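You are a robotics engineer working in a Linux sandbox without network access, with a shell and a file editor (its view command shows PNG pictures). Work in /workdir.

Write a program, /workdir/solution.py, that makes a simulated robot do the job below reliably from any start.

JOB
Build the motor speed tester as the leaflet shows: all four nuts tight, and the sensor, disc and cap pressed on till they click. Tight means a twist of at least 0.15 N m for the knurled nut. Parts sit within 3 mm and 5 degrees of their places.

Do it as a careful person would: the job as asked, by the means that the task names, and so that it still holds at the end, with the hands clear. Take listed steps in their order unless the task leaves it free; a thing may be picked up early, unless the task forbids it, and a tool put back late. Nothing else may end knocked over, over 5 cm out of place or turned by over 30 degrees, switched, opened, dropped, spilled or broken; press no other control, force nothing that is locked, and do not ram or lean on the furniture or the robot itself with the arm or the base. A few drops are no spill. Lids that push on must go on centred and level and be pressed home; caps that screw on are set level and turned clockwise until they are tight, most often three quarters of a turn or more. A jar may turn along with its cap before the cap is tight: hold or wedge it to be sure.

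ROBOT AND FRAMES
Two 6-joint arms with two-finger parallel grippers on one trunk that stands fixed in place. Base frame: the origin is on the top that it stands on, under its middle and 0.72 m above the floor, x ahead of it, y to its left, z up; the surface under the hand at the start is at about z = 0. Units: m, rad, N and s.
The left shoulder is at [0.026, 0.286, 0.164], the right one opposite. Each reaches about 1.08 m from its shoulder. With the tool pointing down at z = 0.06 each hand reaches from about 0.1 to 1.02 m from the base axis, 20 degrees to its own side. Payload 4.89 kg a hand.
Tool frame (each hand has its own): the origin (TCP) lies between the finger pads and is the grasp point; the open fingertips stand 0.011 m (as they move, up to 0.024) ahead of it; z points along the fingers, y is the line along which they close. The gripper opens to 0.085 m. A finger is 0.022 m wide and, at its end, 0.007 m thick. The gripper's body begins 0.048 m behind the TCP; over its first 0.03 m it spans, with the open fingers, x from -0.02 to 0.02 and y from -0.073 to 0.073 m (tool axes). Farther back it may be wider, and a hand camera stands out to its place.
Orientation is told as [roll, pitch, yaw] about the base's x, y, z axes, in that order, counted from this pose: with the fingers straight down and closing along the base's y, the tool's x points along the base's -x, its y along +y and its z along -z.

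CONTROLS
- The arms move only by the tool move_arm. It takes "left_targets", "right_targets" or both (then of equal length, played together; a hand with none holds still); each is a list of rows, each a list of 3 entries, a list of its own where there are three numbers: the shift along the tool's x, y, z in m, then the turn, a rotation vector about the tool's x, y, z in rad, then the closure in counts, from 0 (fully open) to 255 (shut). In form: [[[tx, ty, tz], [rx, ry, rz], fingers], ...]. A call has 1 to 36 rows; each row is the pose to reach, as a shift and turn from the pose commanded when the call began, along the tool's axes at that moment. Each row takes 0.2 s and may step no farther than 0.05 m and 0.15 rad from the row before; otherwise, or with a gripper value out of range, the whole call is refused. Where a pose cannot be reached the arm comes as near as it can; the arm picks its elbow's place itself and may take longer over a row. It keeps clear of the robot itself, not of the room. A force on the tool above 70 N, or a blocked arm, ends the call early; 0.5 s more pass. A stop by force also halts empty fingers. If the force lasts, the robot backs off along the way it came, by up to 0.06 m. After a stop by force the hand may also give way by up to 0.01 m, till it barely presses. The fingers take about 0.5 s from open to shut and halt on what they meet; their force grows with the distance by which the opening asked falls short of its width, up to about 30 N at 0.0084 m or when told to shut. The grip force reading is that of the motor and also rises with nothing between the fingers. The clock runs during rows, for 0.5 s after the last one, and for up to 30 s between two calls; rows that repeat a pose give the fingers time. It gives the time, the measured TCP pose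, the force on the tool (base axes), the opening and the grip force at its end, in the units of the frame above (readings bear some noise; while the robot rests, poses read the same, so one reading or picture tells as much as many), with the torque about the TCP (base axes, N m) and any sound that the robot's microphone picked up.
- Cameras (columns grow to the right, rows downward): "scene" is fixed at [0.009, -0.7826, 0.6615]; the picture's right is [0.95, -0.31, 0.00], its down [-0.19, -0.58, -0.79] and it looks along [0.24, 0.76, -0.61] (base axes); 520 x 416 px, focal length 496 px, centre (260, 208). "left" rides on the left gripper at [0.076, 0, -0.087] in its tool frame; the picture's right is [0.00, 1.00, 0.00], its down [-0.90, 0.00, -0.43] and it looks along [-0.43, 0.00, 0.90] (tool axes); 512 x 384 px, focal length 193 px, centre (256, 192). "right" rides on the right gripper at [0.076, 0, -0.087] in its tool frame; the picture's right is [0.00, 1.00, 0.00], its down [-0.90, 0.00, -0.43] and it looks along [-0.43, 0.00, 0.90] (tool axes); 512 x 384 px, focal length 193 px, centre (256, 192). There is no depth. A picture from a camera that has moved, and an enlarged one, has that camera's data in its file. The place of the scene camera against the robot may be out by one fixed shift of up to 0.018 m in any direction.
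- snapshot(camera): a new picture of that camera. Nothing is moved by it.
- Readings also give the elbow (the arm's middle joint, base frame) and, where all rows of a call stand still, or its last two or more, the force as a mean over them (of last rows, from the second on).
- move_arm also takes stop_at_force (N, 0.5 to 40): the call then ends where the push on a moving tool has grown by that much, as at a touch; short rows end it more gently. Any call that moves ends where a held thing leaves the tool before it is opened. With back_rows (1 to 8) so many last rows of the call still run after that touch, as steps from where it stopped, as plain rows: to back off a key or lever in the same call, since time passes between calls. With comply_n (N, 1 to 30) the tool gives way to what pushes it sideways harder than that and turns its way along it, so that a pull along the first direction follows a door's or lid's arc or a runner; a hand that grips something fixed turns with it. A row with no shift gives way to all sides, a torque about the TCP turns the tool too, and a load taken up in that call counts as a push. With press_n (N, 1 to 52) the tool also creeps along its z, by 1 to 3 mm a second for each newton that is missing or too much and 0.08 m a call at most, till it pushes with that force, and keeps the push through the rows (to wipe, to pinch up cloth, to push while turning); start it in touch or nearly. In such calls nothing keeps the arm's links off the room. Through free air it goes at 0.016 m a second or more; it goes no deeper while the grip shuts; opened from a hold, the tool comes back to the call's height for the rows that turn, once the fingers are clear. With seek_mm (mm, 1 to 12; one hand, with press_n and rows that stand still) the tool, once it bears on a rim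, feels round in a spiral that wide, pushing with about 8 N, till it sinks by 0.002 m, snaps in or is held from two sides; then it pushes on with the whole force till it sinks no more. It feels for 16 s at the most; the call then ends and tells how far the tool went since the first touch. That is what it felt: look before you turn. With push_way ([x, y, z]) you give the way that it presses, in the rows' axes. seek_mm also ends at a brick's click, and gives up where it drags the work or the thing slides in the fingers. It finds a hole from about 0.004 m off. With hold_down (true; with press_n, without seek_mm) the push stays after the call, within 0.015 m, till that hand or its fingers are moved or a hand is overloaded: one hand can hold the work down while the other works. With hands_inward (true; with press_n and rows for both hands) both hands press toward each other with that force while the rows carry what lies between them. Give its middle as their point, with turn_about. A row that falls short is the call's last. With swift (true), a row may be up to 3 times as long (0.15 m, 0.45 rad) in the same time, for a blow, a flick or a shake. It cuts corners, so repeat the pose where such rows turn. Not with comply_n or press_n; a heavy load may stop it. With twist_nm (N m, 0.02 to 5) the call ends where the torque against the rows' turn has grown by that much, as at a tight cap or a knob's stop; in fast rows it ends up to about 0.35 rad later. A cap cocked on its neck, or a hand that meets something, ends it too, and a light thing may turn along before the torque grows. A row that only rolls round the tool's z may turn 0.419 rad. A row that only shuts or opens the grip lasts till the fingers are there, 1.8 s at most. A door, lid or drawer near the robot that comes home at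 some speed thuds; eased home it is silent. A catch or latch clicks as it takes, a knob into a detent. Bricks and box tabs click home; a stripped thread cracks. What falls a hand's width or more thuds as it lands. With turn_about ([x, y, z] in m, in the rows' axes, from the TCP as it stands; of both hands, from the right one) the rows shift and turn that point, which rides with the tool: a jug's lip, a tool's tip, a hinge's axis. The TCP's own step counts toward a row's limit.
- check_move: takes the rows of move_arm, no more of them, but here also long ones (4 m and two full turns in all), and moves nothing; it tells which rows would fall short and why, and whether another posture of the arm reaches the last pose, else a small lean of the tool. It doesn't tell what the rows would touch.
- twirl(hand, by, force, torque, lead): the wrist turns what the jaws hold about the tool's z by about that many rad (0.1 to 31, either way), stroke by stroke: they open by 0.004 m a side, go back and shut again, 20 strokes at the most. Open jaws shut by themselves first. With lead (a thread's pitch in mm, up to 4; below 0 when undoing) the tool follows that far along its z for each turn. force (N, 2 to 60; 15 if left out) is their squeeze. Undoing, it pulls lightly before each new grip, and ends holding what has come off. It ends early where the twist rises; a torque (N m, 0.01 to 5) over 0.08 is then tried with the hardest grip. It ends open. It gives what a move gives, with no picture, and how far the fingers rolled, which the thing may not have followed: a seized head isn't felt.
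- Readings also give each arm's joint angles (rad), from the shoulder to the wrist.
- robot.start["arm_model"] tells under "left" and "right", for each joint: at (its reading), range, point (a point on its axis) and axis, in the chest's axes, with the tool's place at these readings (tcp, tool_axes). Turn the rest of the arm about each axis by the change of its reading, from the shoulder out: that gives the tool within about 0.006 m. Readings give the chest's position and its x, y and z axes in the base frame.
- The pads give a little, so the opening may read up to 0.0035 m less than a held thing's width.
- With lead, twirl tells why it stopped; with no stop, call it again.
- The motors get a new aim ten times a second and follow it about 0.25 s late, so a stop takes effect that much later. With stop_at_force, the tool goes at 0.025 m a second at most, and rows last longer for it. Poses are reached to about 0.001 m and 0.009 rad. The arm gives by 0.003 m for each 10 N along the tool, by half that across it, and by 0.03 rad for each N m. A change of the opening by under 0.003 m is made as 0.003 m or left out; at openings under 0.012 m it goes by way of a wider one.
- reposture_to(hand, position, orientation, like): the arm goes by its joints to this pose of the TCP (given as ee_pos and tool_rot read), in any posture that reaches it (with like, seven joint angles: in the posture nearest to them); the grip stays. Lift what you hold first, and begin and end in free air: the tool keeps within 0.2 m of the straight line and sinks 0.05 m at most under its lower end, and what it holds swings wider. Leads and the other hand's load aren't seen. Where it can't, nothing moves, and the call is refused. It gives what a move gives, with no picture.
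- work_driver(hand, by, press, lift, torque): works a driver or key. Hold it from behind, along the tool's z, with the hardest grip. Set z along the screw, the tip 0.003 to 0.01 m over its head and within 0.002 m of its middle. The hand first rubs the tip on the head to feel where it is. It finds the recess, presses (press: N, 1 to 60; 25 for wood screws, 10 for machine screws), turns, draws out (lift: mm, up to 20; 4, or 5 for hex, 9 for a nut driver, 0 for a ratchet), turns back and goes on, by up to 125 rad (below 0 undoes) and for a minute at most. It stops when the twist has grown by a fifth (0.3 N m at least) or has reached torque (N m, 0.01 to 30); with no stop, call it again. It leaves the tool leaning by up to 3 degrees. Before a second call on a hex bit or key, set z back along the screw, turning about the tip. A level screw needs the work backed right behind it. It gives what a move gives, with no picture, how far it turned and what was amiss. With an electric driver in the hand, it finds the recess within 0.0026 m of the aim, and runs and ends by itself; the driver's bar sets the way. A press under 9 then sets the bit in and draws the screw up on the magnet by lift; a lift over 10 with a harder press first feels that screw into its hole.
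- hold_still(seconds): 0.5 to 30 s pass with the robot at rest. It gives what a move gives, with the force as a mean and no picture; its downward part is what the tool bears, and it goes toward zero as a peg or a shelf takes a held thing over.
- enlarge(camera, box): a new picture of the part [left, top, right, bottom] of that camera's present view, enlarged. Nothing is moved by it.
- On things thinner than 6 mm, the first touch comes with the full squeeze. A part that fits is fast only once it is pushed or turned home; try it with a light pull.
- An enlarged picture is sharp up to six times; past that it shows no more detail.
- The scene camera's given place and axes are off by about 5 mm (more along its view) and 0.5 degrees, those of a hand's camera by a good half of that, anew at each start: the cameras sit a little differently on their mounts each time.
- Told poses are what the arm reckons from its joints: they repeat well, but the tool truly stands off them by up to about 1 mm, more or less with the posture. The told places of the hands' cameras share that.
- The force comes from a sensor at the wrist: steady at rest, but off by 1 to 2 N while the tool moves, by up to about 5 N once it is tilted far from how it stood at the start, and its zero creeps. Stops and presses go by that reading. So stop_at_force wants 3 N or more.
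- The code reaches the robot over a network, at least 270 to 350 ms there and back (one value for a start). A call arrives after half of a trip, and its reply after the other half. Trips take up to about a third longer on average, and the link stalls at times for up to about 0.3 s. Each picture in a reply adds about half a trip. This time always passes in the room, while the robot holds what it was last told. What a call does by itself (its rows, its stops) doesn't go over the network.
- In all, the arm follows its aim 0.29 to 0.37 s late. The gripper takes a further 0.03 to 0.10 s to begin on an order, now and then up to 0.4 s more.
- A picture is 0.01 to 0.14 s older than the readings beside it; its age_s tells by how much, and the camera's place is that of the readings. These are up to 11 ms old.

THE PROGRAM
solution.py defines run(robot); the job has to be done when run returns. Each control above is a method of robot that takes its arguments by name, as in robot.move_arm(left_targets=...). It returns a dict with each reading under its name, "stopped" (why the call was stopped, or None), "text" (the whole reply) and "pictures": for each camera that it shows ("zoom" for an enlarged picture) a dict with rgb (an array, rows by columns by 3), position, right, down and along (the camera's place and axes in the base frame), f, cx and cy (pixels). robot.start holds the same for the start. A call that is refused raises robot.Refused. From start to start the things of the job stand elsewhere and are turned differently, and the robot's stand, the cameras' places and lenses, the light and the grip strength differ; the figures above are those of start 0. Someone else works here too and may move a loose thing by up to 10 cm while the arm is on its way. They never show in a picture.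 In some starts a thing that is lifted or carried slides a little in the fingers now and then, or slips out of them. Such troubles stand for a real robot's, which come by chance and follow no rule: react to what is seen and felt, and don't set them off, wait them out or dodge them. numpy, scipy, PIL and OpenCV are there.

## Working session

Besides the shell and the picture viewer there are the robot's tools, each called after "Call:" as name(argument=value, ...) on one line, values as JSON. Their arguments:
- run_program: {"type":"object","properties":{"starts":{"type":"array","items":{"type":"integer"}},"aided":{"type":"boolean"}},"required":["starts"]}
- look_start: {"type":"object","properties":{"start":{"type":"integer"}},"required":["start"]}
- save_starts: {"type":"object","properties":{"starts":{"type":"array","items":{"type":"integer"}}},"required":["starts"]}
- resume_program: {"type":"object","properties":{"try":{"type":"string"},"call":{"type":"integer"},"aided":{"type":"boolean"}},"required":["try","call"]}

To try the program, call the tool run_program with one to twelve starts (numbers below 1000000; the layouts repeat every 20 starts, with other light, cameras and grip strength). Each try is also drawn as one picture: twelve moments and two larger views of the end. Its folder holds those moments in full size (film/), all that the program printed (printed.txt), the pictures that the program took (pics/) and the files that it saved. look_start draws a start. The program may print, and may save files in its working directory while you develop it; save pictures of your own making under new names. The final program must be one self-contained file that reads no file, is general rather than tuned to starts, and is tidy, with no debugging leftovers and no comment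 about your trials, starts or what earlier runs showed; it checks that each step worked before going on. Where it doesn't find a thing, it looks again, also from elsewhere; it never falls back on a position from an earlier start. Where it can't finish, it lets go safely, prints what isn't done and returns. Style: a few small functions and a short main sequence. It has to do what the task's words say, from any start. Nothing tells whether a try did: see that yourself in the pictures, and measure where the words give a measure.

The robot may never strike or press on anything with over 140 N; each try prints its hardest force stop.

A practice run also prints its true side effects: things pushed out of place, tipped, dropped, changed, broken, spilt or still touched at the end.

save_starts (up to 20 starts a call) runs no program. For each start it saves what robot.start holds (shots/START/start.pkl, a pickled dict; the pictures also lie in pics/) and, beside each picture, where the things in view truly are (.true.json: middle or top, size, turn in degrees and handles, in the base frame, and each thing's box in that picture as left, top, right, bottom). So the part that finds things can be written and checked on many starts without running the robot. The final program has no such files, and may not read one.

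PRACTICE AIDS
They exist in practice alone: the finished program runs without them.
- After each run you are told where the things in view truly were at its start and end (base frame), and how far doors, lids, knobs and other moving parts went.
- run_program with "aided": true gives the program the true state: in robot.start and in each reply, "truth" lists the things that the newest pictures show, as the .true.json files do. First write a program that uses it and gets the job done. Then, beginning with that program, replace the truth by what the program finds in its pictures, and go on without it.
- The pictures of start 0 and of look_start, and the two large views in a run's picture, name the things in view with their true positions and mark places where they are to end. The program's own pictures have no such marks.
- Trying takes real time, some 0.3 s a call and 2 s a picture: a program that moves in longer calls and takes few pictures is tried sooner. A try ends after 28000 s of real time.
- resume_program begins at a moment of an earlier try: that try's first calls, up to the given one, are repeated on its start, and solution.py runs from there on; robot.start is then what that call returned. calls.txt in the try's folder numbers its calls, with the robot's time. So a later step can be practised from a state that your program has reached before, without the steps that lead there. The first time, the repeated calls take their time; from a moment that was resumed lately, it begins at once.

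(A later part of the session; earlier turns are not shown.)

```bash
cd /workdir && ls && wc -l src/*.py && cat build.sh
```

```text
ba.py
build.sh
cal27.pkl
cal7.pkl
dat.py
dev.py
e1.py
ed.py
fl.py
grid.py
lean.py
lg.py
lib.py
lib0.py
main.py
map.py
metro.py
mont.py
ng.py
ortho0.py
pics
runs
see.py
see2.py
shots
side.py
solution.py
src
src_v0
src_v1
src_v2
src_v3
src_v4
src_v5
start0
t1.py
t10.py
t11.py
t12.py
t13.py
t14.py
t15.py
t16.py
t2.py
t20.py
t21.py
t22.py
t23.py
t24.py
t25.py
t26.py
t27.py
t28.py
t29.py
t3.py
t30.py
t31.py
t32.py
t33.py
t34.py
t35.py
t36.py
t37.py
t4.py
t40.py
t41.py
t42.py
t43.py
t44.py
t45.py
t46.py
t47.py
t48.py
t5.py
t50.py
t51.py
t52.py
t53.py
t54.py
t55.py
t56.py
t57.py
t6.py
t7.py
t8.py
t9.py
tab.py
tab2.py
x_att.py
x_drag.py
x_drop.py
x_fall.py
x_fall2.py
x_reach.py
x_servo.py
x_trunk.py
   79 src/a_geom.py
  222 src/b_shapes.py
  345 src/c_vision.py
  161 src/d_arm.py
  246 src/e_bench.py
  284 src/f_hold.py
  248 src/g_build.py
 1585 total
#!/bin/sh
# [STOP=k] ./build.sh [final | RUN CALL (embed that state for resume_program)] ; STOP=k ends before step k
cd /workdir
if [ "$1" = final ]; then cat src/*.py | grep -v 'robot.note(' > solution.py; else cat src/*.py dev.py > solution.py; fi
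if [ -n "$2" ]; then echo "_RESUME=($2,'$(base64 -w0 runs/$1/state_$2.z)')" >> solution.py; fi
if [ -n "$STOP" ]; then echo "_STOP=$STOP" >> solution.py; fi
if [ -n "$EXTRA" ]; then cat $EXTRA >> solution.py; fi
python3 -c "import solution"
```

```bash
cd /workdir && cat src/a_geom.py src/b_shapes.py src/c_vision.py
```

```text
"""Build the motor speed tester: posts, top plate, nuts, motor, sensor, disc and cap.

One arm does the work while the other stands aside. Every part is found by laying its known
outline over the hand camera's pictures, is measured again in the fingers, and is then set
down by feel. Poses are 4 x 4 matrices in the base frame. A part's origin is the middle of
its foot; the hand's is the TCP, with z pointing up the fingers and y along their closing.
"""
import re
from contextlib import suppress
from dataclasses import dataclass, field, replace
from functools import cache, partial
from itertools import chain, product

import cv2
import numpy as np
from scipy.spatial import ConvexHull
from scipy.spatial.transform import Rotation

PI = np.pi


class Failed(Exception):
    """A step did not work."""


class OutOfReach(Failed):
    """A move was not begun, because there is no clear way for it."""


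# ---------------------------------------------------------------- poses

def pose(x=0.0, y=0.0, z=0.0, yaw=0.0, pitch=0.0, roll=0.0):
    T = np.eye(4)
    T[:3, :3] = Rotation.from_euler("xyz", [roll, pitch, yaw]).as_matrix()
    T[:3, 3] = x, y, z
    return T


def nudge(step):
    """The pose made of a shift (first three) and a rotation vector (last three)."""
    T = np.eye(4)
    T[:3, :3] = cv2.Rodrigues(np.array(step[3:6], float))[0]
    T[:3, 3] = step[:3]
    return T


def step_to(A, B):
    """The shift and rotation vector from pose A to pose B, in the axes of A."""
    T = inv(A) @ B
    return np.r_[T[:3, 3], Rotation.from_matrix(T[:3, :3]).as_rotvec()]


def inv(T):
    return np.linalg.inv(T)


def moved(T, points):
    return np.asarray(points) @ T[:3, :3].T + T[:3, 3]


def raised(T, dz):
    return pose(z=dz) @ T


def yaw_of(T):
    return np.arctan2(T[1, 0] - T[0, 1], T[0, 0] + T[1, 1])


def tilt_of(T):
    return np.arccos(np.clip(T[2, 2], -1, 1))


def wrap(angle, period=2 * PI):
    return (angle + period / 2) % period - period / 2


def apart(A, B):
    """The level distance between two poses."""
    return np.hypot(*(A[:2, 3] - B[:2, 3]))


# ---------------------------------------------------------------- shapes (drawn in mm)

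def ring(radius, x=0, y=0, sides=32):
    angles = np.linspace(0, 2 * PI, sides, endpoint=False)
    return [x, y] + radius / np.cos(PI / sides) * np.c_[np.cos(angles), np.sin(angles)]


def oblong(half_x, half_y, x=0, y=0):
    return [x, y] + np.array([(-1, -1), (1, -1), (1, 1), (-1, 1)]) * [half_x, half_y]


def wrapped(*outlines):
    points = np.vstack(outlines)
    return points[ConvexHull(points).vertices]


def rim(outline, z):
    return np.c_[outline, np.full(len(outline), z)]


def prism(outline, low, high):
    return np.r_[rim(outline, low), rim(outline, high)]


def frame(outline, low, high):
    """All the edges of a prism."""
    return [rim(outline, low), rim(outline, high)] + [prism([corner], low, high) for corner in outline]


def barrel(radius, low, high):
    """The rims of a cylinder, and its flanks as they show when it lies on its side."""
    return frame(ring(radius), low, high)[:2] + [prism([(0, y)], low, high) for y in (-radius, radius)]


def dotted(loops, spacing):
    """Points along the given closed outlines, and the outline's direction at each."""
    points, ways = [np.zeros((0, 3))], [np.zeros((0, 3))]
    for a, b in [line for loop in loops for line in zip(loop, np.roll(loop, -1, 0))]:
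        length = np.linalg.norm(b - a)
        count = max(1, round(length / spacing))
        points.append(np.linspace(a, b, 2 * count + 1)[1::2])
        ways.append(np.tile((b - a) / length, (count, 1)))
    return np.vstack(points) / 1000, np.vstack(ways)


class Shape:
    """Convex blocks that fill a thing, and the closed outlines that a picture shows of it.

    The outlines repeat after a turn by the period. The key is the detail that does not.
    The tint is a strong hue and the height at which it shows. Of a smooth thing only the silhouette counts.
    A long thing may rest on something with one end, and then leans by up to the angle given.
    """

    def __init__(self, name, blocks, outlines=(), spacing=3, period=0.0, key=(), tint=None,
                 smooth=False, leans=0.0):
        self.name, self.period, self.tint, self.smooth = name, period, tint, smooth
        self.upright, self.lie, self.falls = self, pose(), []
        hulls = [ConvexHull(block) for block in blocks]
        self.blocks = [hull.points[hull.vertices] / 1000 for hull in hulls]
        self.walls = [np.unique(hull.equations.round(5), axis=0) / [1, 1, 1, 1000] for hull in hulls]
        facets = np.vstack([hull.points[hull.simplices] for hull in hulls])
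        skin = np.vstack([dotted(facets, 5)[0], *self.blocks])
        self.skin = skin[np.unique((skin / 0.003).round(), axis=0, return_index=True)[1]]
        self.radius = np.hypot(*skin[:, :2].T).max()
        self.height = skin[:, 2].max()
        self.play = (0.006, 0.006, 0.012 * (leans > 0), 0.3 * leans, leans, min(period / 2, 0.006 / self.radius))
        self.edges, self.ways = dotted(outlines, spacing)
        self.key = dotted(key, 0.5)

    def distance(self, points):
        """How far points (in the shape's own axes) lie outside it, at the least."""
        return np.min([(points @ w[:, :3].T + w[:, 3]).max(-1) for w in self.walls], axis=0)


@dataclass(eq=False)
class Thing:
    shape: Shape
    pose: np.ndarray
    score: float = 0.0
    pivot: np.ndarray = field(default_factory=pose)

    def lowest(self):
        return moved(self.pose, self.shape.skin)[:, 2].min()

    def gap(self, other):
        rough = apart(self.pose, other.pose) - self.shape.radius - other.shape.radius
        if rough > 0.03 + 0.2 * (tilt_of(self.pose) + tilt_of(other.pose)):
            return 0.03
        T = inv(self.pose) @ other.pose
        return min(0.03, self.shape.distance(moved(T, other.shape.skin)).min(),
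                   other.shape.distance(moved(inv(T), self.shape.skin)).min())

    def hides(self, points, eye):
        """Which of the points this thing hides from the eye."""
        points, eye = moved(inv(self.pose), points), moved(inv(self.pose), eye)
        hidden = np.zeros(len(points), bool)
        for walls in self.shape.walls:
            start = points @ walls[:, :3].T + walls[:, 3] + 0.0003
            rise = (eye - points) @ walls[:, :3].T + 1e-12
            enter = np.where(rise < 0, -start / rise, 0).max(1)
            leave = np.where(rise > 0, -start / rise, 1).min(1)
            hidden |= (np.maximum(enter, 0) < leave) & (leave < 1)
        return hidden


class Fallen(Shape):
    """A part as it lies after a fall: spun about its axis, then tilted toward x, both in degrees.

    Its origin is on the table, under the point of its axis that is the given way up from its foot.
    Tipped back by a quarter turn at the most, it takes the shape given first.
    """

    def __init__(self, tipped, spin, tilt, way_up, outlines, key=(), period=2 * PI, leans=0.0):
        part = tipped.upright
        lie = pose(pitch=np.radians(tilt)) @ pose(z=-way_up / 1000, yaw=np.radians(spin))
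        lie = raised(lie, -Thing(part, lie).lowest())
        blocks = [1000 * moved(lie, block) for block in part.blocks]
        outlines, key = ([1000 * moved(lie, loop / 1000) for loop in loops] for loops in (outlines, key))
        tint = part.tint and (part.tint[0], 0.02)
        super().__init__(part.name, blocks, outlines, 3 if leans else 1.5, period, key, tint, leans=leans)
        shown = ~Thing(self, pose()).hides(self.edges, np.array([0, 0, 0.3]))
        self.edges, self.ways = self.edges[shown], self.ways[shown]
        self.upright, self.lie, self.tipped = part, lie, tipped
        part.falls.append(self)


def gap(these, those):
    return min([a.gap(b) for a in these for b in those], default=0.03)


def stripe(index):
    angles = (index + 0.75) * PI / 12 + np.array([-1, -1, 1, 1]) * 0.0675
    return np.c_[np.cos(angles), np.sin(angles)] * np.array([33, 44.25, 44.25, 33])[:, None]


STUDS = [(x, y) for x in (-80, 80) for y in (-25, 25)]
PEGS = [(x, y) for x in (-22, 22) for y in (-22, 22)]
PLATE_RIM = np.array([(94, 37), (66, 37), (66, 29), (-66, 29), (-66, 37), (-94, 37)])
FLANGE = wrapped(ring(19.9), ring(5.3, 0, 23.5, 16), ring(5.3, 0, -23.5, 16))

BASE = Shape("base",
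             [prism(oblong(100, 42), 0, 13)] + [prism(ring(3, *p, 8), 13, 119) for p in STUDS],
             [rim(oblong(99.9, 41.9), 13)] + [rim(ring(2, *p, 12), 120) for p in STUDS],
             spacing=5, period=PI)
POST = Shape("post", [prism(oblong(7.5, 7.5), 0, 90)],
             [rim(oblong(7.35, 7.35), 90), rim(ring(3.75, sides=16), 90)], spacing=1.5, period=PI / 2)
BOARD = Shape("peg board", [prism(oblong(40, 40), 0, 8), prism(oblong(25, 25), 8, 26)],
              [rim(oblong(40, 40), 8)], period=PI / 2)
PLATE = Shape("top plate",
              [prism(oblong(66, 29), 0, 8), prism(oblong(14, 37, 80), 0, 8),
               prism(oblong(14, 37, -80), 0, 8), prism(oblong(2, 26), 8, 15)],
              [rim(np.r_[PLATE_RIM, -PLATE_RIM], 8), rim(ring(19), 8)]
              + [rim(ring(3.55, *p, 12), 8) for p in STUDS],
              spacing=4, period=PI, key=[rim(oblong(4.3, 10.3, -39), 8)], leans=0.1)
NUT = Shape("nut", [prism(ring(8), 0, 3.5), prism(ring(11), 3.5, 14)],
            [rim(ring(10.25), 14), rim(ring(3.3, sides=16), 14)], tint=(47, 0.014))
MOTOR = Shape("motor",
              [prism(ring(17), 0, 46), prism(ring(18), 46, 69), prism(FLANGE, 69, 74),
               prism(ring(7.75, sides=12), 74, 86), prism(ring(5, sides=12), 86, 117)],
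              [rim(FLANGE, 74.2), rim(ring(2.4, 0, 23.5, 12), 74.2), rim(ring(2.4, 0, -23.5, 12), 74.2),
               rim(ring(7.85, sides=24), 86.2)], period=PI,
              key=[rim([(-3.8, 3), (3.8, 3)], 117.6)], tint=(42, 0.08))
SENSOR = Shape("sensor", [prism(oblong(11, 14), 7, 19), prism(oblong(4, 10), 0, 7)],
               [rim(oblong(11, 14), 19), rim(oblong(3, 3, 0, 5), 20), rim(oblong(3, 3, 0, -5), 20)],
               spacing=2, period=PI, tint=(145, 0.019))
DISC = Shape("disc", [prism(ring(46, sides=24), 0, 3.7), prism(ring(12.5, sides=16), 3.7, 18)],
             [rim(stripe(k), 3.7) for k in range(24)], spacing=6, period=PI / 12,
             key=[rim([(-3.8, 3.45), (3.8, 3.45)], 18), rim(np.minimum(ring(5.35), [9, 3.45]), 18)])
CAP = Shape("cap", [prism(ring(12.9), 0.5, 18.3)], [rim(ring(12.9), 18.3), rim(ring(12.9), 0.5)],
            tint=(0, 0.018), smooth=True)

POST_DOWN = Fallen(POST, 0, 90, 45, [np.array([(-7.5, y, 45 + z) for y, z in oblong(7.4, 45)])],
                   period=PI, leans=0.2)
MOTOR_DOWN = Fallen(MOTOR, 0, 88, 80, barrel(17, 0, 14) + barrel(17, 14, 46)[2:] + barrel(18, 46, 69)
                    + barrel(20, 69, 74)[:2] + barrel(7.75, 74, 86) + barrel(4.7, 86, 116)[2:], leans=0.15)
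NUT_LEANING = Fallen(NUT, 0, 49, 8.5, barrel(10.5, 3.7, 14) + [rim(ring(3.3, sides=16), 14)])
NUT_DOWN = Fallen(NUT, 0, 90, 8.5, barrel(10.6, 3.7, 14) + barrel(7.9, 0, 3.2))
NUT_OVER = Fallen(NUT_DOWN, 0, 180, 0, [rim(ring(10.8), 5), rim(ring(3.3, sides=16), 0)],
                  [rim(ring(9.2), 2.5)], period=0)
CAP_DOWN = Fallen(CAP, 0, 90, 9.5, barrel(12.9, 0.1, 18.9) + [rim(ring(13), 15.5)])
CAP_OVER = Fallen(CAP_DOWN, 0, 180, 0, [rim(ring(12.9), 0.5), rim(ring(5.2), 0.5)],
                  [rim(ring(4, 5), 0.5)], period=0)
SENSOR_EDGES = (frame(oblong(11, 14), 7, 19) + frame(oblong(4, 10), 1, 7)
                + [rim(oblong(3, 3, 0, y), 20) for y in (-5, 5)])
SENSOR_LEANING, SENSOR_DOWN, SENSOR_STEEP, SENSOR_ON_END = (
    Fallen(SENSOR, spin, tilt, 13, SENSOR_EDGES) for spin, tilt in ((0, 40), (0, 90), (90, 54), (90, 90)))
SENSOR_OVER = Fallen(SENSOR_DOWN, 0, 180, 13, SENSOR_EDGES, period=PI)
OVERTURNED = {NUT: NUT_OVER, CAP: CAP_OVER}  # their outlines are much like those of the upright parts

PATCH = Shape("table", [prism(oblong(90, 90), 0, 1)], [rim(oblong(90, 90), 0)], spacing=90)
LEAFLET = Shape("leaflet",
                [np.array([(x, y, z) for y in (-210, 210) for x, z in ((0, 0), (193, 265), (193, 0))])],
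                [np.array([(0, -210, 0), (0, 210, 0), (193, 210, 265), (193, -210, 265)])], spacing=10)
WALL = Shape("wall", [prism(oblong(100, 1000, 300), 0, 700)])  # seen from a leaflet's foot
TRUNK = Shape("trunk", [prism(oblong(80, 300, -60), 0, 600)])
COLUMN = Shape("arm's foot", [prism(ring(76, sides=16), 0, 25), prism(ring(62, sides=16), 25, 235)])
HOUSING = Shape("arm's shoulder",
                [np.r_[prism(ring(66, sides=12), 0, 165), prism(ring(35, sides=12), 0, 205)]])
UPPER_ARM = Shape("upper arm", [prism(ring(52, sides=8), z, z + 100) for z in range(0, 400, 100)])


def tip_length(opening):
    """How far the fingertips stand ahead of the TCP."""
    return 0.057 * np.sqrt(1 - (opening / 0.114 - 0.104) ** 2) - 0.0329


@cache
def gripper(opening):
    """The hand's shape at an opening given in mm."""
    w, tip = opening / 2, -1000 * tip_length(opening / 1000)
    finger = [[(11, w, tip), (11, w + 7.5, tip), (11, w + 13, tip + 7), (11, w + 13, tip + 38),
               (11, w, tip + 38)],
              [(14, w + 8, tip + 20), (14, w + 14, tip + 20), (20, w + 34, tip + 45), (20, w, tip + 38),
               (20, 63 + w / 3, 65 + w * 0.7), (20, 30, 105), (20, 12, 60)]]
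    blocks = [np.r_[np.multiply(part, [1, side, 1]), np.multiply(part, [-1, side, 1])]
              for part in finger for side in (-1, 1)]
    return Shape("hand", blocks + [
        prism(oblong(20, 30), 49, 103), prism(oblong(37, 30), 75, 103),
        prism(ring(46, sides=12), 103, 300),
        prism(oblong(13, 18, 43), 85, 125), prism(oblong(31, 14, -68), 84, 120)])


# ---------------------------------------------------------------- pictures

MOUNT_SPREAD = np.array([0.003, 0.003, 0.006, 0.005, 0.005, 0.005])


class View:
    """A picture and its camera. The mount is the camera's error, shared by all its pictures."""

    def __init__(self, picture, mount, cover=()):
        self.told = np.eye(4)
        self.told[:3] = np.transpose([picture[k] for k in ("right", "down", "along", "position")])
        self.mount, self.focal, self.middle = mount, picture["f"], (picture["cx"], picture["cy"])
        self.cover = cover
        self.colour = cv2.GaussianBlur(np.float32(picture["rgb"]), (0, 0), 0.8)
        tone = np.log(self.colour + 20)
        self.tone = 2 * tone - tone.mean(2, keepdims=True)
        self.field = edge_field(self.tone)
        self.clear = np.pad(np.ones(np.subtract(tone.shape[:2], 6), np.float32), 3)

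    def mask(self, things):
        """Leave the part of the picture that these things cover out of account."""
        for thing in things:
            for block in thing.shape.blocks:
                points = moved(thing.pose, block)
                if self.depth(points).min() > 0.005:
                    cv2.fillConvexPoly(self.clear, cv2.convexHull(np.int32(self.pixels(points))), 0)

    @property
    def camera(self):
        return self.told @ nudge(self.mount)
< truncated lines 334-348 >
...e(self, thing, others=()):
        points, eye = moved(thing.pose, thing.shape.edges), self.camera[:3, 3]
        seen = lookup(self.clear, self.pixels(points)[None])[0] > 0.99
        for other in (*self.cover, *others):
            seen &= ~other.hides(points, eye)
        return seen & ~thing.hides(points + thing.shape.smooth * (points - eye), eye)

    def shows_colour(self, thing):
        """Whether the thing has its tint here."""
        hue, z = thing.shape.tint
        spots = self.pixels(moved(thing.pose, [rim(ring(radius), z) for radius in (0.005, 0.007, 0.009)]))
        return tinted(lookup(self.colour, spots), hue).mean(1).max() > 0.45

    def mottled(self, thing):
        """Whether the picture is uneven along the thing's key."""
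        tones = lookup(self.tone, self.pixels(moved(thing.pose, thing.shape.key[0]))[None]).mean(2)
        return abs(tones - np.roll(tones, 3)).mean() > 0.075


def lookup(image, pixels, way=cv2.INTER_LINEAR):
    return cv2.remap(image, np.float32(np.clip(pixels - 0.5, -9, 9999)), None, way)


def edge_field(tone):
    """Each pixel's edge as a vector at twice its normal's angle, of length 0 to 1."""
    gx, gy = cv2.Sobel(tone, -1, 1, 0) / 8, cv2.Sobel(tone, -1, 0, 1) / 8
    field = np.dstack([(gx * gx - gy * gy).sum(2), 2 * (gx * gy).sum(2)])
    return field / (np.linalg.norm(field, axis=2, keepdims=True) + 0.0025)


def doubled(normals):
    x, y = normals[..., 0], normals[..., 1]
    return np.stack([x * x - y * y, 2 * x * y], -1)


def tinted(colour, hue):
    """How well colours match a strong hue (in degrees), from 0 to 1. Glare may be any hue."""
    hsv = cv2.cvtColor(np.float32(colour) / 255, cv2.COLOR_RGB2HSV)
    match = (np.clip(2 - abs(wrap(hsv[..., 0] - hue, 360)) / 16, 0, 1)
             * np.clip(hsv[..., 1] * 6 - 1.5, 0, 1))
    return np.maximum(match, 0.4 * (colour[..., 1] > 0.9 * np.percentile(colour[..., 1], 99.9)))


# ---------------------------------------------------------------- finding things on the table

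CELL = 0.002


def peaks(heights, count, spacing):
    """The highest cells of a map, no two of them nearer than the spacing."""
    left = heights.copy()
    for _ in range(count):
        row, column = np.unravel_index(left.argmax(), left.shape)
        cv2.circle(left, (column, row), int(spacing / CELL), -1, -1)
        yield row, column


class Survey:
    """Pictures of the table, laid out flat at any height and searched for outlines."""

    def __init__(self, views, y, x=0.33, reach=(0.37, 0.6)):
        self.views, self.layers = views, {}
        self.grid = np.dstack(np.meshgrid(*[np.arange(-half, half, CELL) for half in reach])) + [x, y]

    def flatten(self, z, picture_of, sharpness):
        """A mean of what the views show at height z, in which steep views weigh more; and where any does."""
        points = np.dstack([self.grid, np.full(self.grid.shape[:2], z)])
        layer, total = 0, 0
        for view in self.views:
            at = view.pixels(points)
            steep = (view.camera[2, 3] - z) / np.linalg.norm(points - view.camera[:3, 3], axis=2)
            weight = np.float32(cv2.erode(lookup(view.clear, at), np.ones((5, 5))) * steep ** sharpness)
            layer, total = layer + np.atleast_3d(picture_of(view, at)) * weight[..., None], total + weight
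        return layer / (total[..., None] + 1e-6), total > 0.01

    def edges(self, z):
        if z not in self.layers:
            self.layers[z] = self.flatten(z, lambda view, at: edge_field(lookup(view.tone, at)), 8)
        return self.layers[z]

    def tint(self, hue, z):
        def blots(view, at):
            return cv2.dilate(cv2.blur(tinted(lookup(view.colour, at), hue), (3, 3)), np.ones((9, 9)))

        return self.flatten(z, blots, 2)[0][..., 0]

    def match(self, shape, z, yaw):
        """How well the shape's outline fits at each place, turned so and standing at height z."""
        points = moved(pose(z=z, yaw=yaw), shape.edges)
        across = doubled(moved(pose(yaw=yaw + PI / 2), shape.ways))
        margin = int(shape.radius / CELL) + 2
        rows, columns = self.grid.shape[:2]
        total = np.zeros((rows, columns), np.float32)
        levels = (points[:, 2] / CELL).round() * CELL
        for level in np.unique(levels):
            field = np.pad(self.edges(level)[0].transpose(2, 0, 1), [(0, 0)] + [(margin, margin)] * 2)
            chosen = levels == level
            cells = np.int32((points[chosen, :2] / CELL).round()) + margin
            for (i, j), weights in zip(cells, across[chosen] / len(points)):
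                for plane, weight in zip(field, weights):
                    total = cv2.scaleAdd(plane[j:j + rows, i:i + columns], weight, total)
        return total

    def candidates(self, shape, count, heights=None):
        """The likeliest places of a shape, best first."""
        if count < 1:
            return []
        heights = heights or ((0.0, 0.012) if shape is PLATE else (0.0,))
        turns = max(1, int(shape.period * shape.radius / 0.004))
        trials = list(product(heights, np.arange(turns) * shape.period / turns))
        best, index = np.full(self.grid.shape[:2], -1, np.float32), 0
        for k, trial in enumerate(trials):
            score = self.match(shape, *trial)
            best, index = np.maximum(best, score), np.where(score > best, k, index)
        if shape.tint:
            best *= np.minimum(1, 0.25 + self.tint(*shape.tint))
        best *= np.clip(2 - abs(self.grid[..., 1] - self.grid[..., 1].mean()) / 0.32, 0.7, 1)
        return [Thing(shape, pose(*self.grid[at], *trials[index[at]]), best[at])
                for at in peaks(best, count, max(0.012, 0.6 * shape.radius))]

    def guesses(self, shape, heights):
        """The likeliest poses of a part that may stand or lie in any way, end for end too."""
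        kinds = [kind for kind in [shape] + shape.falls if kind not in OVERTURNED.values()]
        return [replace(guess, pose=guess.pose @ pose(yaw=turn)) for kind, z in product(kinds, heights)
                for guess in self.candidates(kind, 2, [z]) if guess.score > 0.25
                for turn in ((0, PI) if kind.period > PI and shape is not MOTOR else (0,))]

    def marks(self):
        """How much shows at or next to each place of the table, from 0 to 1; 1 where it is out of sight."""
        edges, seen = self.edges(0.0)
        return cv2.dilate(np.where(seen, np.linalg.norm(edges, axis=2), 1), np.ones((3, 3)))

    def changes(self, marks):
        """The places where something shows that is not among these earlier marks."""
        fresh = cv2.GaussianBlur(np.linalg.norm(self.edges(0.0)[0], axis=2) * (1 - marks), (0, 0), 4)
        fresh *= np.all(abs(self.grid - self.grid.mean((0, 1))) < (0.27, 0.43), axis=2)
        return [pose(*self.grid[at]) for at in peaks(fresh, 8, 0.06) if fresh[at] > 0.25]

    def room(self, points):
        """How far each of these points lies from anything that shows on the table."""
        edges, seen = self.edges(0.0)
        bare = seen & (np.linalg.norm(cv2.blur(edges, (2, 2)), axis=2) < 0.4)
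        room = CELL * cv2.distanceTransform(np.uint8(bare), cv2.DIST_L2, 3)
        return lookup(room, (points[..., :2] - self.grid[0, 0]) / CELL + 0.5)


# ---------------------------------------------------------------- measuring things

def rate(poses, points, ways, view, blur):
    """For each pose, the sum of the edges met by an outline, and how many of its points show."""
    field = cv2.GaussianBlur(view.field, (0, 0), blur)
    turns = poses[:, :3, :3].transpose(0, 2, 1)
    at, across = view.normals(points @ turns + poses[:, None, :3, 3], ways @ turns)
    clear = lookup(view.clear, at)
    return ((lookup(field, at) * doubled(across)).sum(2) * clear).sum(1), clear.sum(1)


def search(thing, views, spread, others=()):
    """Move a thing to the best of many poses round it; spread bounds each of the six ways."""
    dice = np.random.default_rng(0)
    best = thing.pose
    for scale in 1.0, 0.4, 0.15:
        steps = dice.uniform(-scale, scale, (1500, 6)) * spread
        poses = np.tile(np.eye(4), (len(steps), 1, 1))
        poses[:, :3, :3], poses[:, :3, 3] = Rotation.from_rotvec(steps[:, 3:]).as_matrix(), steps[:, :3]
        poses, total = best @ thing.pivot @ poses @ inv(thing.pivot), 0
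        for view in views:
            seen = view.visible(thing, others)
            if seen.any():
                blur = 0.7 + 0.1 * scale * max(spread[:3]) * view.focal / view.depth(best[:3, 3])
                total = total + rate(poses, thing.shape.edges[seen], thing.shape.ways[seen], view, blur)[0]
        best = poses[np.argmax(total)]
    thing.pose = best


def nearest_edges(view, points, ways, reach):
    """The picture's edge next to each point: its place, its normal and whether there is one."""
    at, across = view.normals(points, ways)
    offsets = np.arange(-reach - 1.25, reach + 1.3, 0.25)
    colours = lookup(view.colour, at[:, None] + offsets[:, None] * across[:, None], cv2.INTER_CUBIC)
    change = colours[:, 8:] - colours[:, :-8]
    slope = np.linalg.norm(2 * change - change.mean(2, keepdims=True), axis=2)
    slope /= colours.mean((1, 2))[:, None] + 20
    before, here, after, offsets = slope[:, :-2], slope[:, 1:-1], slope[:, 2:], offsets[5:-5]
    merit = ((here >= before) & (here > after)) * here * np.exp(-(offsets / reach) ** 2)
    pick = np.arange(len(at)), merit.argmax(1)
    shift = offsets[pick[1]] + 0.125 * (after - before)[pick] / (2 * here - before - after + 1e-9)[pick]
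    return at + np.clip(shift, -reach, reach)[:, None] * across, across, merit[pick] > 0.05


def solve(misfit, values, prior, sigma):
    """One round of least squares that heeds the prior and pays little heed to stray edges."""
    free = np.flatnonzero(sigma)
    misses, ways = misfit(values), np.eye(len(values))[free]
    slopes = np.transpose([(misfit(values + 1e-5 * way) - misses) / 1e-5 for way in ways])
    stiffness, step = np.take(sigma, free) ** -2.0, np.zeros(len(free))
    for _ in range(12):
        weighed = slopes.T / (0.1 + (misses + slopes @ step) ** 2)
        step = -np.linalg.solve(weighed @ slopes + np.diag(stiffness),
                                weighed @ misses + stiffness * (values - prior)[free])
    return values + step @ ways


def snap(thing, views, spread, others):
    """Fit a thing to the edges in the pictures, and score it by the share of its outline found."""
    start, step = thing.pose @ thing.pivot, np.zeros(6)

    def misfit(step):
        thing.pose = start @ nudge(step) @ inv(thing.pivot)
        return np.concatenate([((view.pixels(moved(thing.pose, points)) - at) * across).sum(1) / reach
                               for view, points, at, across, reach in pairs] + [[]])

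    for leeway in np.geomspace(0.0015, 0.0003, 7):
        pairs, shown = [], 0
        for view in views:
            seen = view.visible(thing, others)
            if seen.any():
                points, ways = thing.shape.edges[seen], thing.shape.ways[seen] @ thing.pose[:3, :3].T
                reach = 1 + leeway * view.focal / view.depth(moved(thing.pose, points.mean(0)))
                at, across, found = nearest_edges(view, moved(thing.pose, points), ways, reach)
                pairs.append((view, points[found], at[found], across[found], reach))
                shown += seen.sum()
        step = solve(misfit, step, 0, spread)
        misses = misfit(step)
    thing.score = (abs(misses) < 0.5).sum() / max(shown, 0.25 * len(thing.shape.edges))


def measure(thing, views, spread=None, others=()):
    """A copy of the thing, where the pictures show it."""
    thing, spread = replace(thing), thing.shape.play if spread is None else spread
    search(thing, views, spread, others)
    snap(thing, views, spread, others)
    return thing


def likeliest(guesses, views, others):
    """Those guesses that the pictures bear out, at whatever height, the best first."""
    fits = []
    for guess in guesses:
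        rise = 0.006 * (len(views) > 1 or guess.pose[2, 3] > 0)
        fit = measure(guess, views, np.maximum(guess.shape.play, [0, 0, rise, 0, 0, 0]), others)
        coloured = not fit.shape.tint or any(view.shows_colour(fit) for view in views)
        if fit.score > 0.5 and fit.pose[2, 3] > -0.005 and coloured:
            fits.append(fit)
    return sorted(fits, key=lambda fit: -fit.score)


def calibrate(thing, views):
    """Fit the camera's mount, and the thing's place, so that all pictures of the thing agree."""
    mount, start, edges = views[0].mount, thing.pose, thing.shape.edges
    copies = [measure(thing, [view], (0.01, 0.01, 0.012, 0.01, 0.01, 0.06)) for view in views]
    best = max(copy.score for copy in copies)
    wanted = [(view, view.pixels(moved(copy.pose, edges)))
              for view, copy in zip(views, copies) if copy.score > 0.6 * best]

    def misfit(values):
        mount[:], thing.pose = values[:6], start @ nudge(values[6:])
        return np.concatenate([(view.pixels(moved(thing.pose, edges)) - at).ravel() / view.focal * 100
                               for view, at in wanted])

    values = np.r_[mount, np.zeros(6)]
    for _ in range(4):
        values = solve(misfit, values, 0, np.r_[MOUNT_SPREAD, 0.02, 0.02, 0, 0, 0, 0.2])
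    misfit(values)


def key_merits(thing, views):
    """The turns of a thing that its outline leaves open, and how well its key fits in each."""
    turns = np.arange(0, 2 * PI - 0.01, thing.shape.period)
    poses = np.array([thing.pose @ pose(yaw=turn) for turn in turns])
    merits = sum(rate(poses, *thing.shape.key, view, 0.0002 * view.focal / view.depth(poses[0, :3, 3]))[0]
                 for view in views)
    return poses, merits / len(thing.shape.key[0])


def find_mat(view):
    """The y of the middle of the blue mat."""
    x, y = np.meshgrid(np.arange(0.05, 0.7, 0.01), np.arange(-1.2, 1.2, 0.01), indexing="ij")
    points = np.dstack([x, y, 0 * x])
    red, green, blue = lookup(view.colour, view.pixels(points)).transpose(2, 0, 1)
    blueness = (blue - np.maximum(red, 0.7 * green)) / (blue + red + 10)
    mat = (blueness > 0.72 * np.percentile(blueness, 97)) & (blue < 200)
    cover = np.convolve(mat.sum(0), np.ones(54), "same")
    return y[0, cover >= 0.97 * cover.max()].mean()


def find_leaflets(views, middle):
    """The leaflets that stand behind and beside the mat."""
    places = np.array(list(product(np.arange(0.35, 0.65, 0.005), middle + np.arange(-0.8, 0.8, 0.01))))
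    poses = np.tile(np.eye(4), (len(places), 1, 1))
    poses[:, :2, 3] = places
    met, shown = np.sum([rate(poses, LEAFLET.edges[::3], LEAFLET.ways[::3], view, 1.5)
                         for view in views], axis=0)
    merit, found = met / (shown + 10), []
    while merit.max() > 0:
        best = merit.argmax()
        merit[abs(places[:, 1] - places[best, 1]) < 0.45] = 0
        found.append(measure(Thing(LEAFLET, poses[best]), views, (0.02, 0.03, 0, 0, 0, 0.07)))
    return found
```

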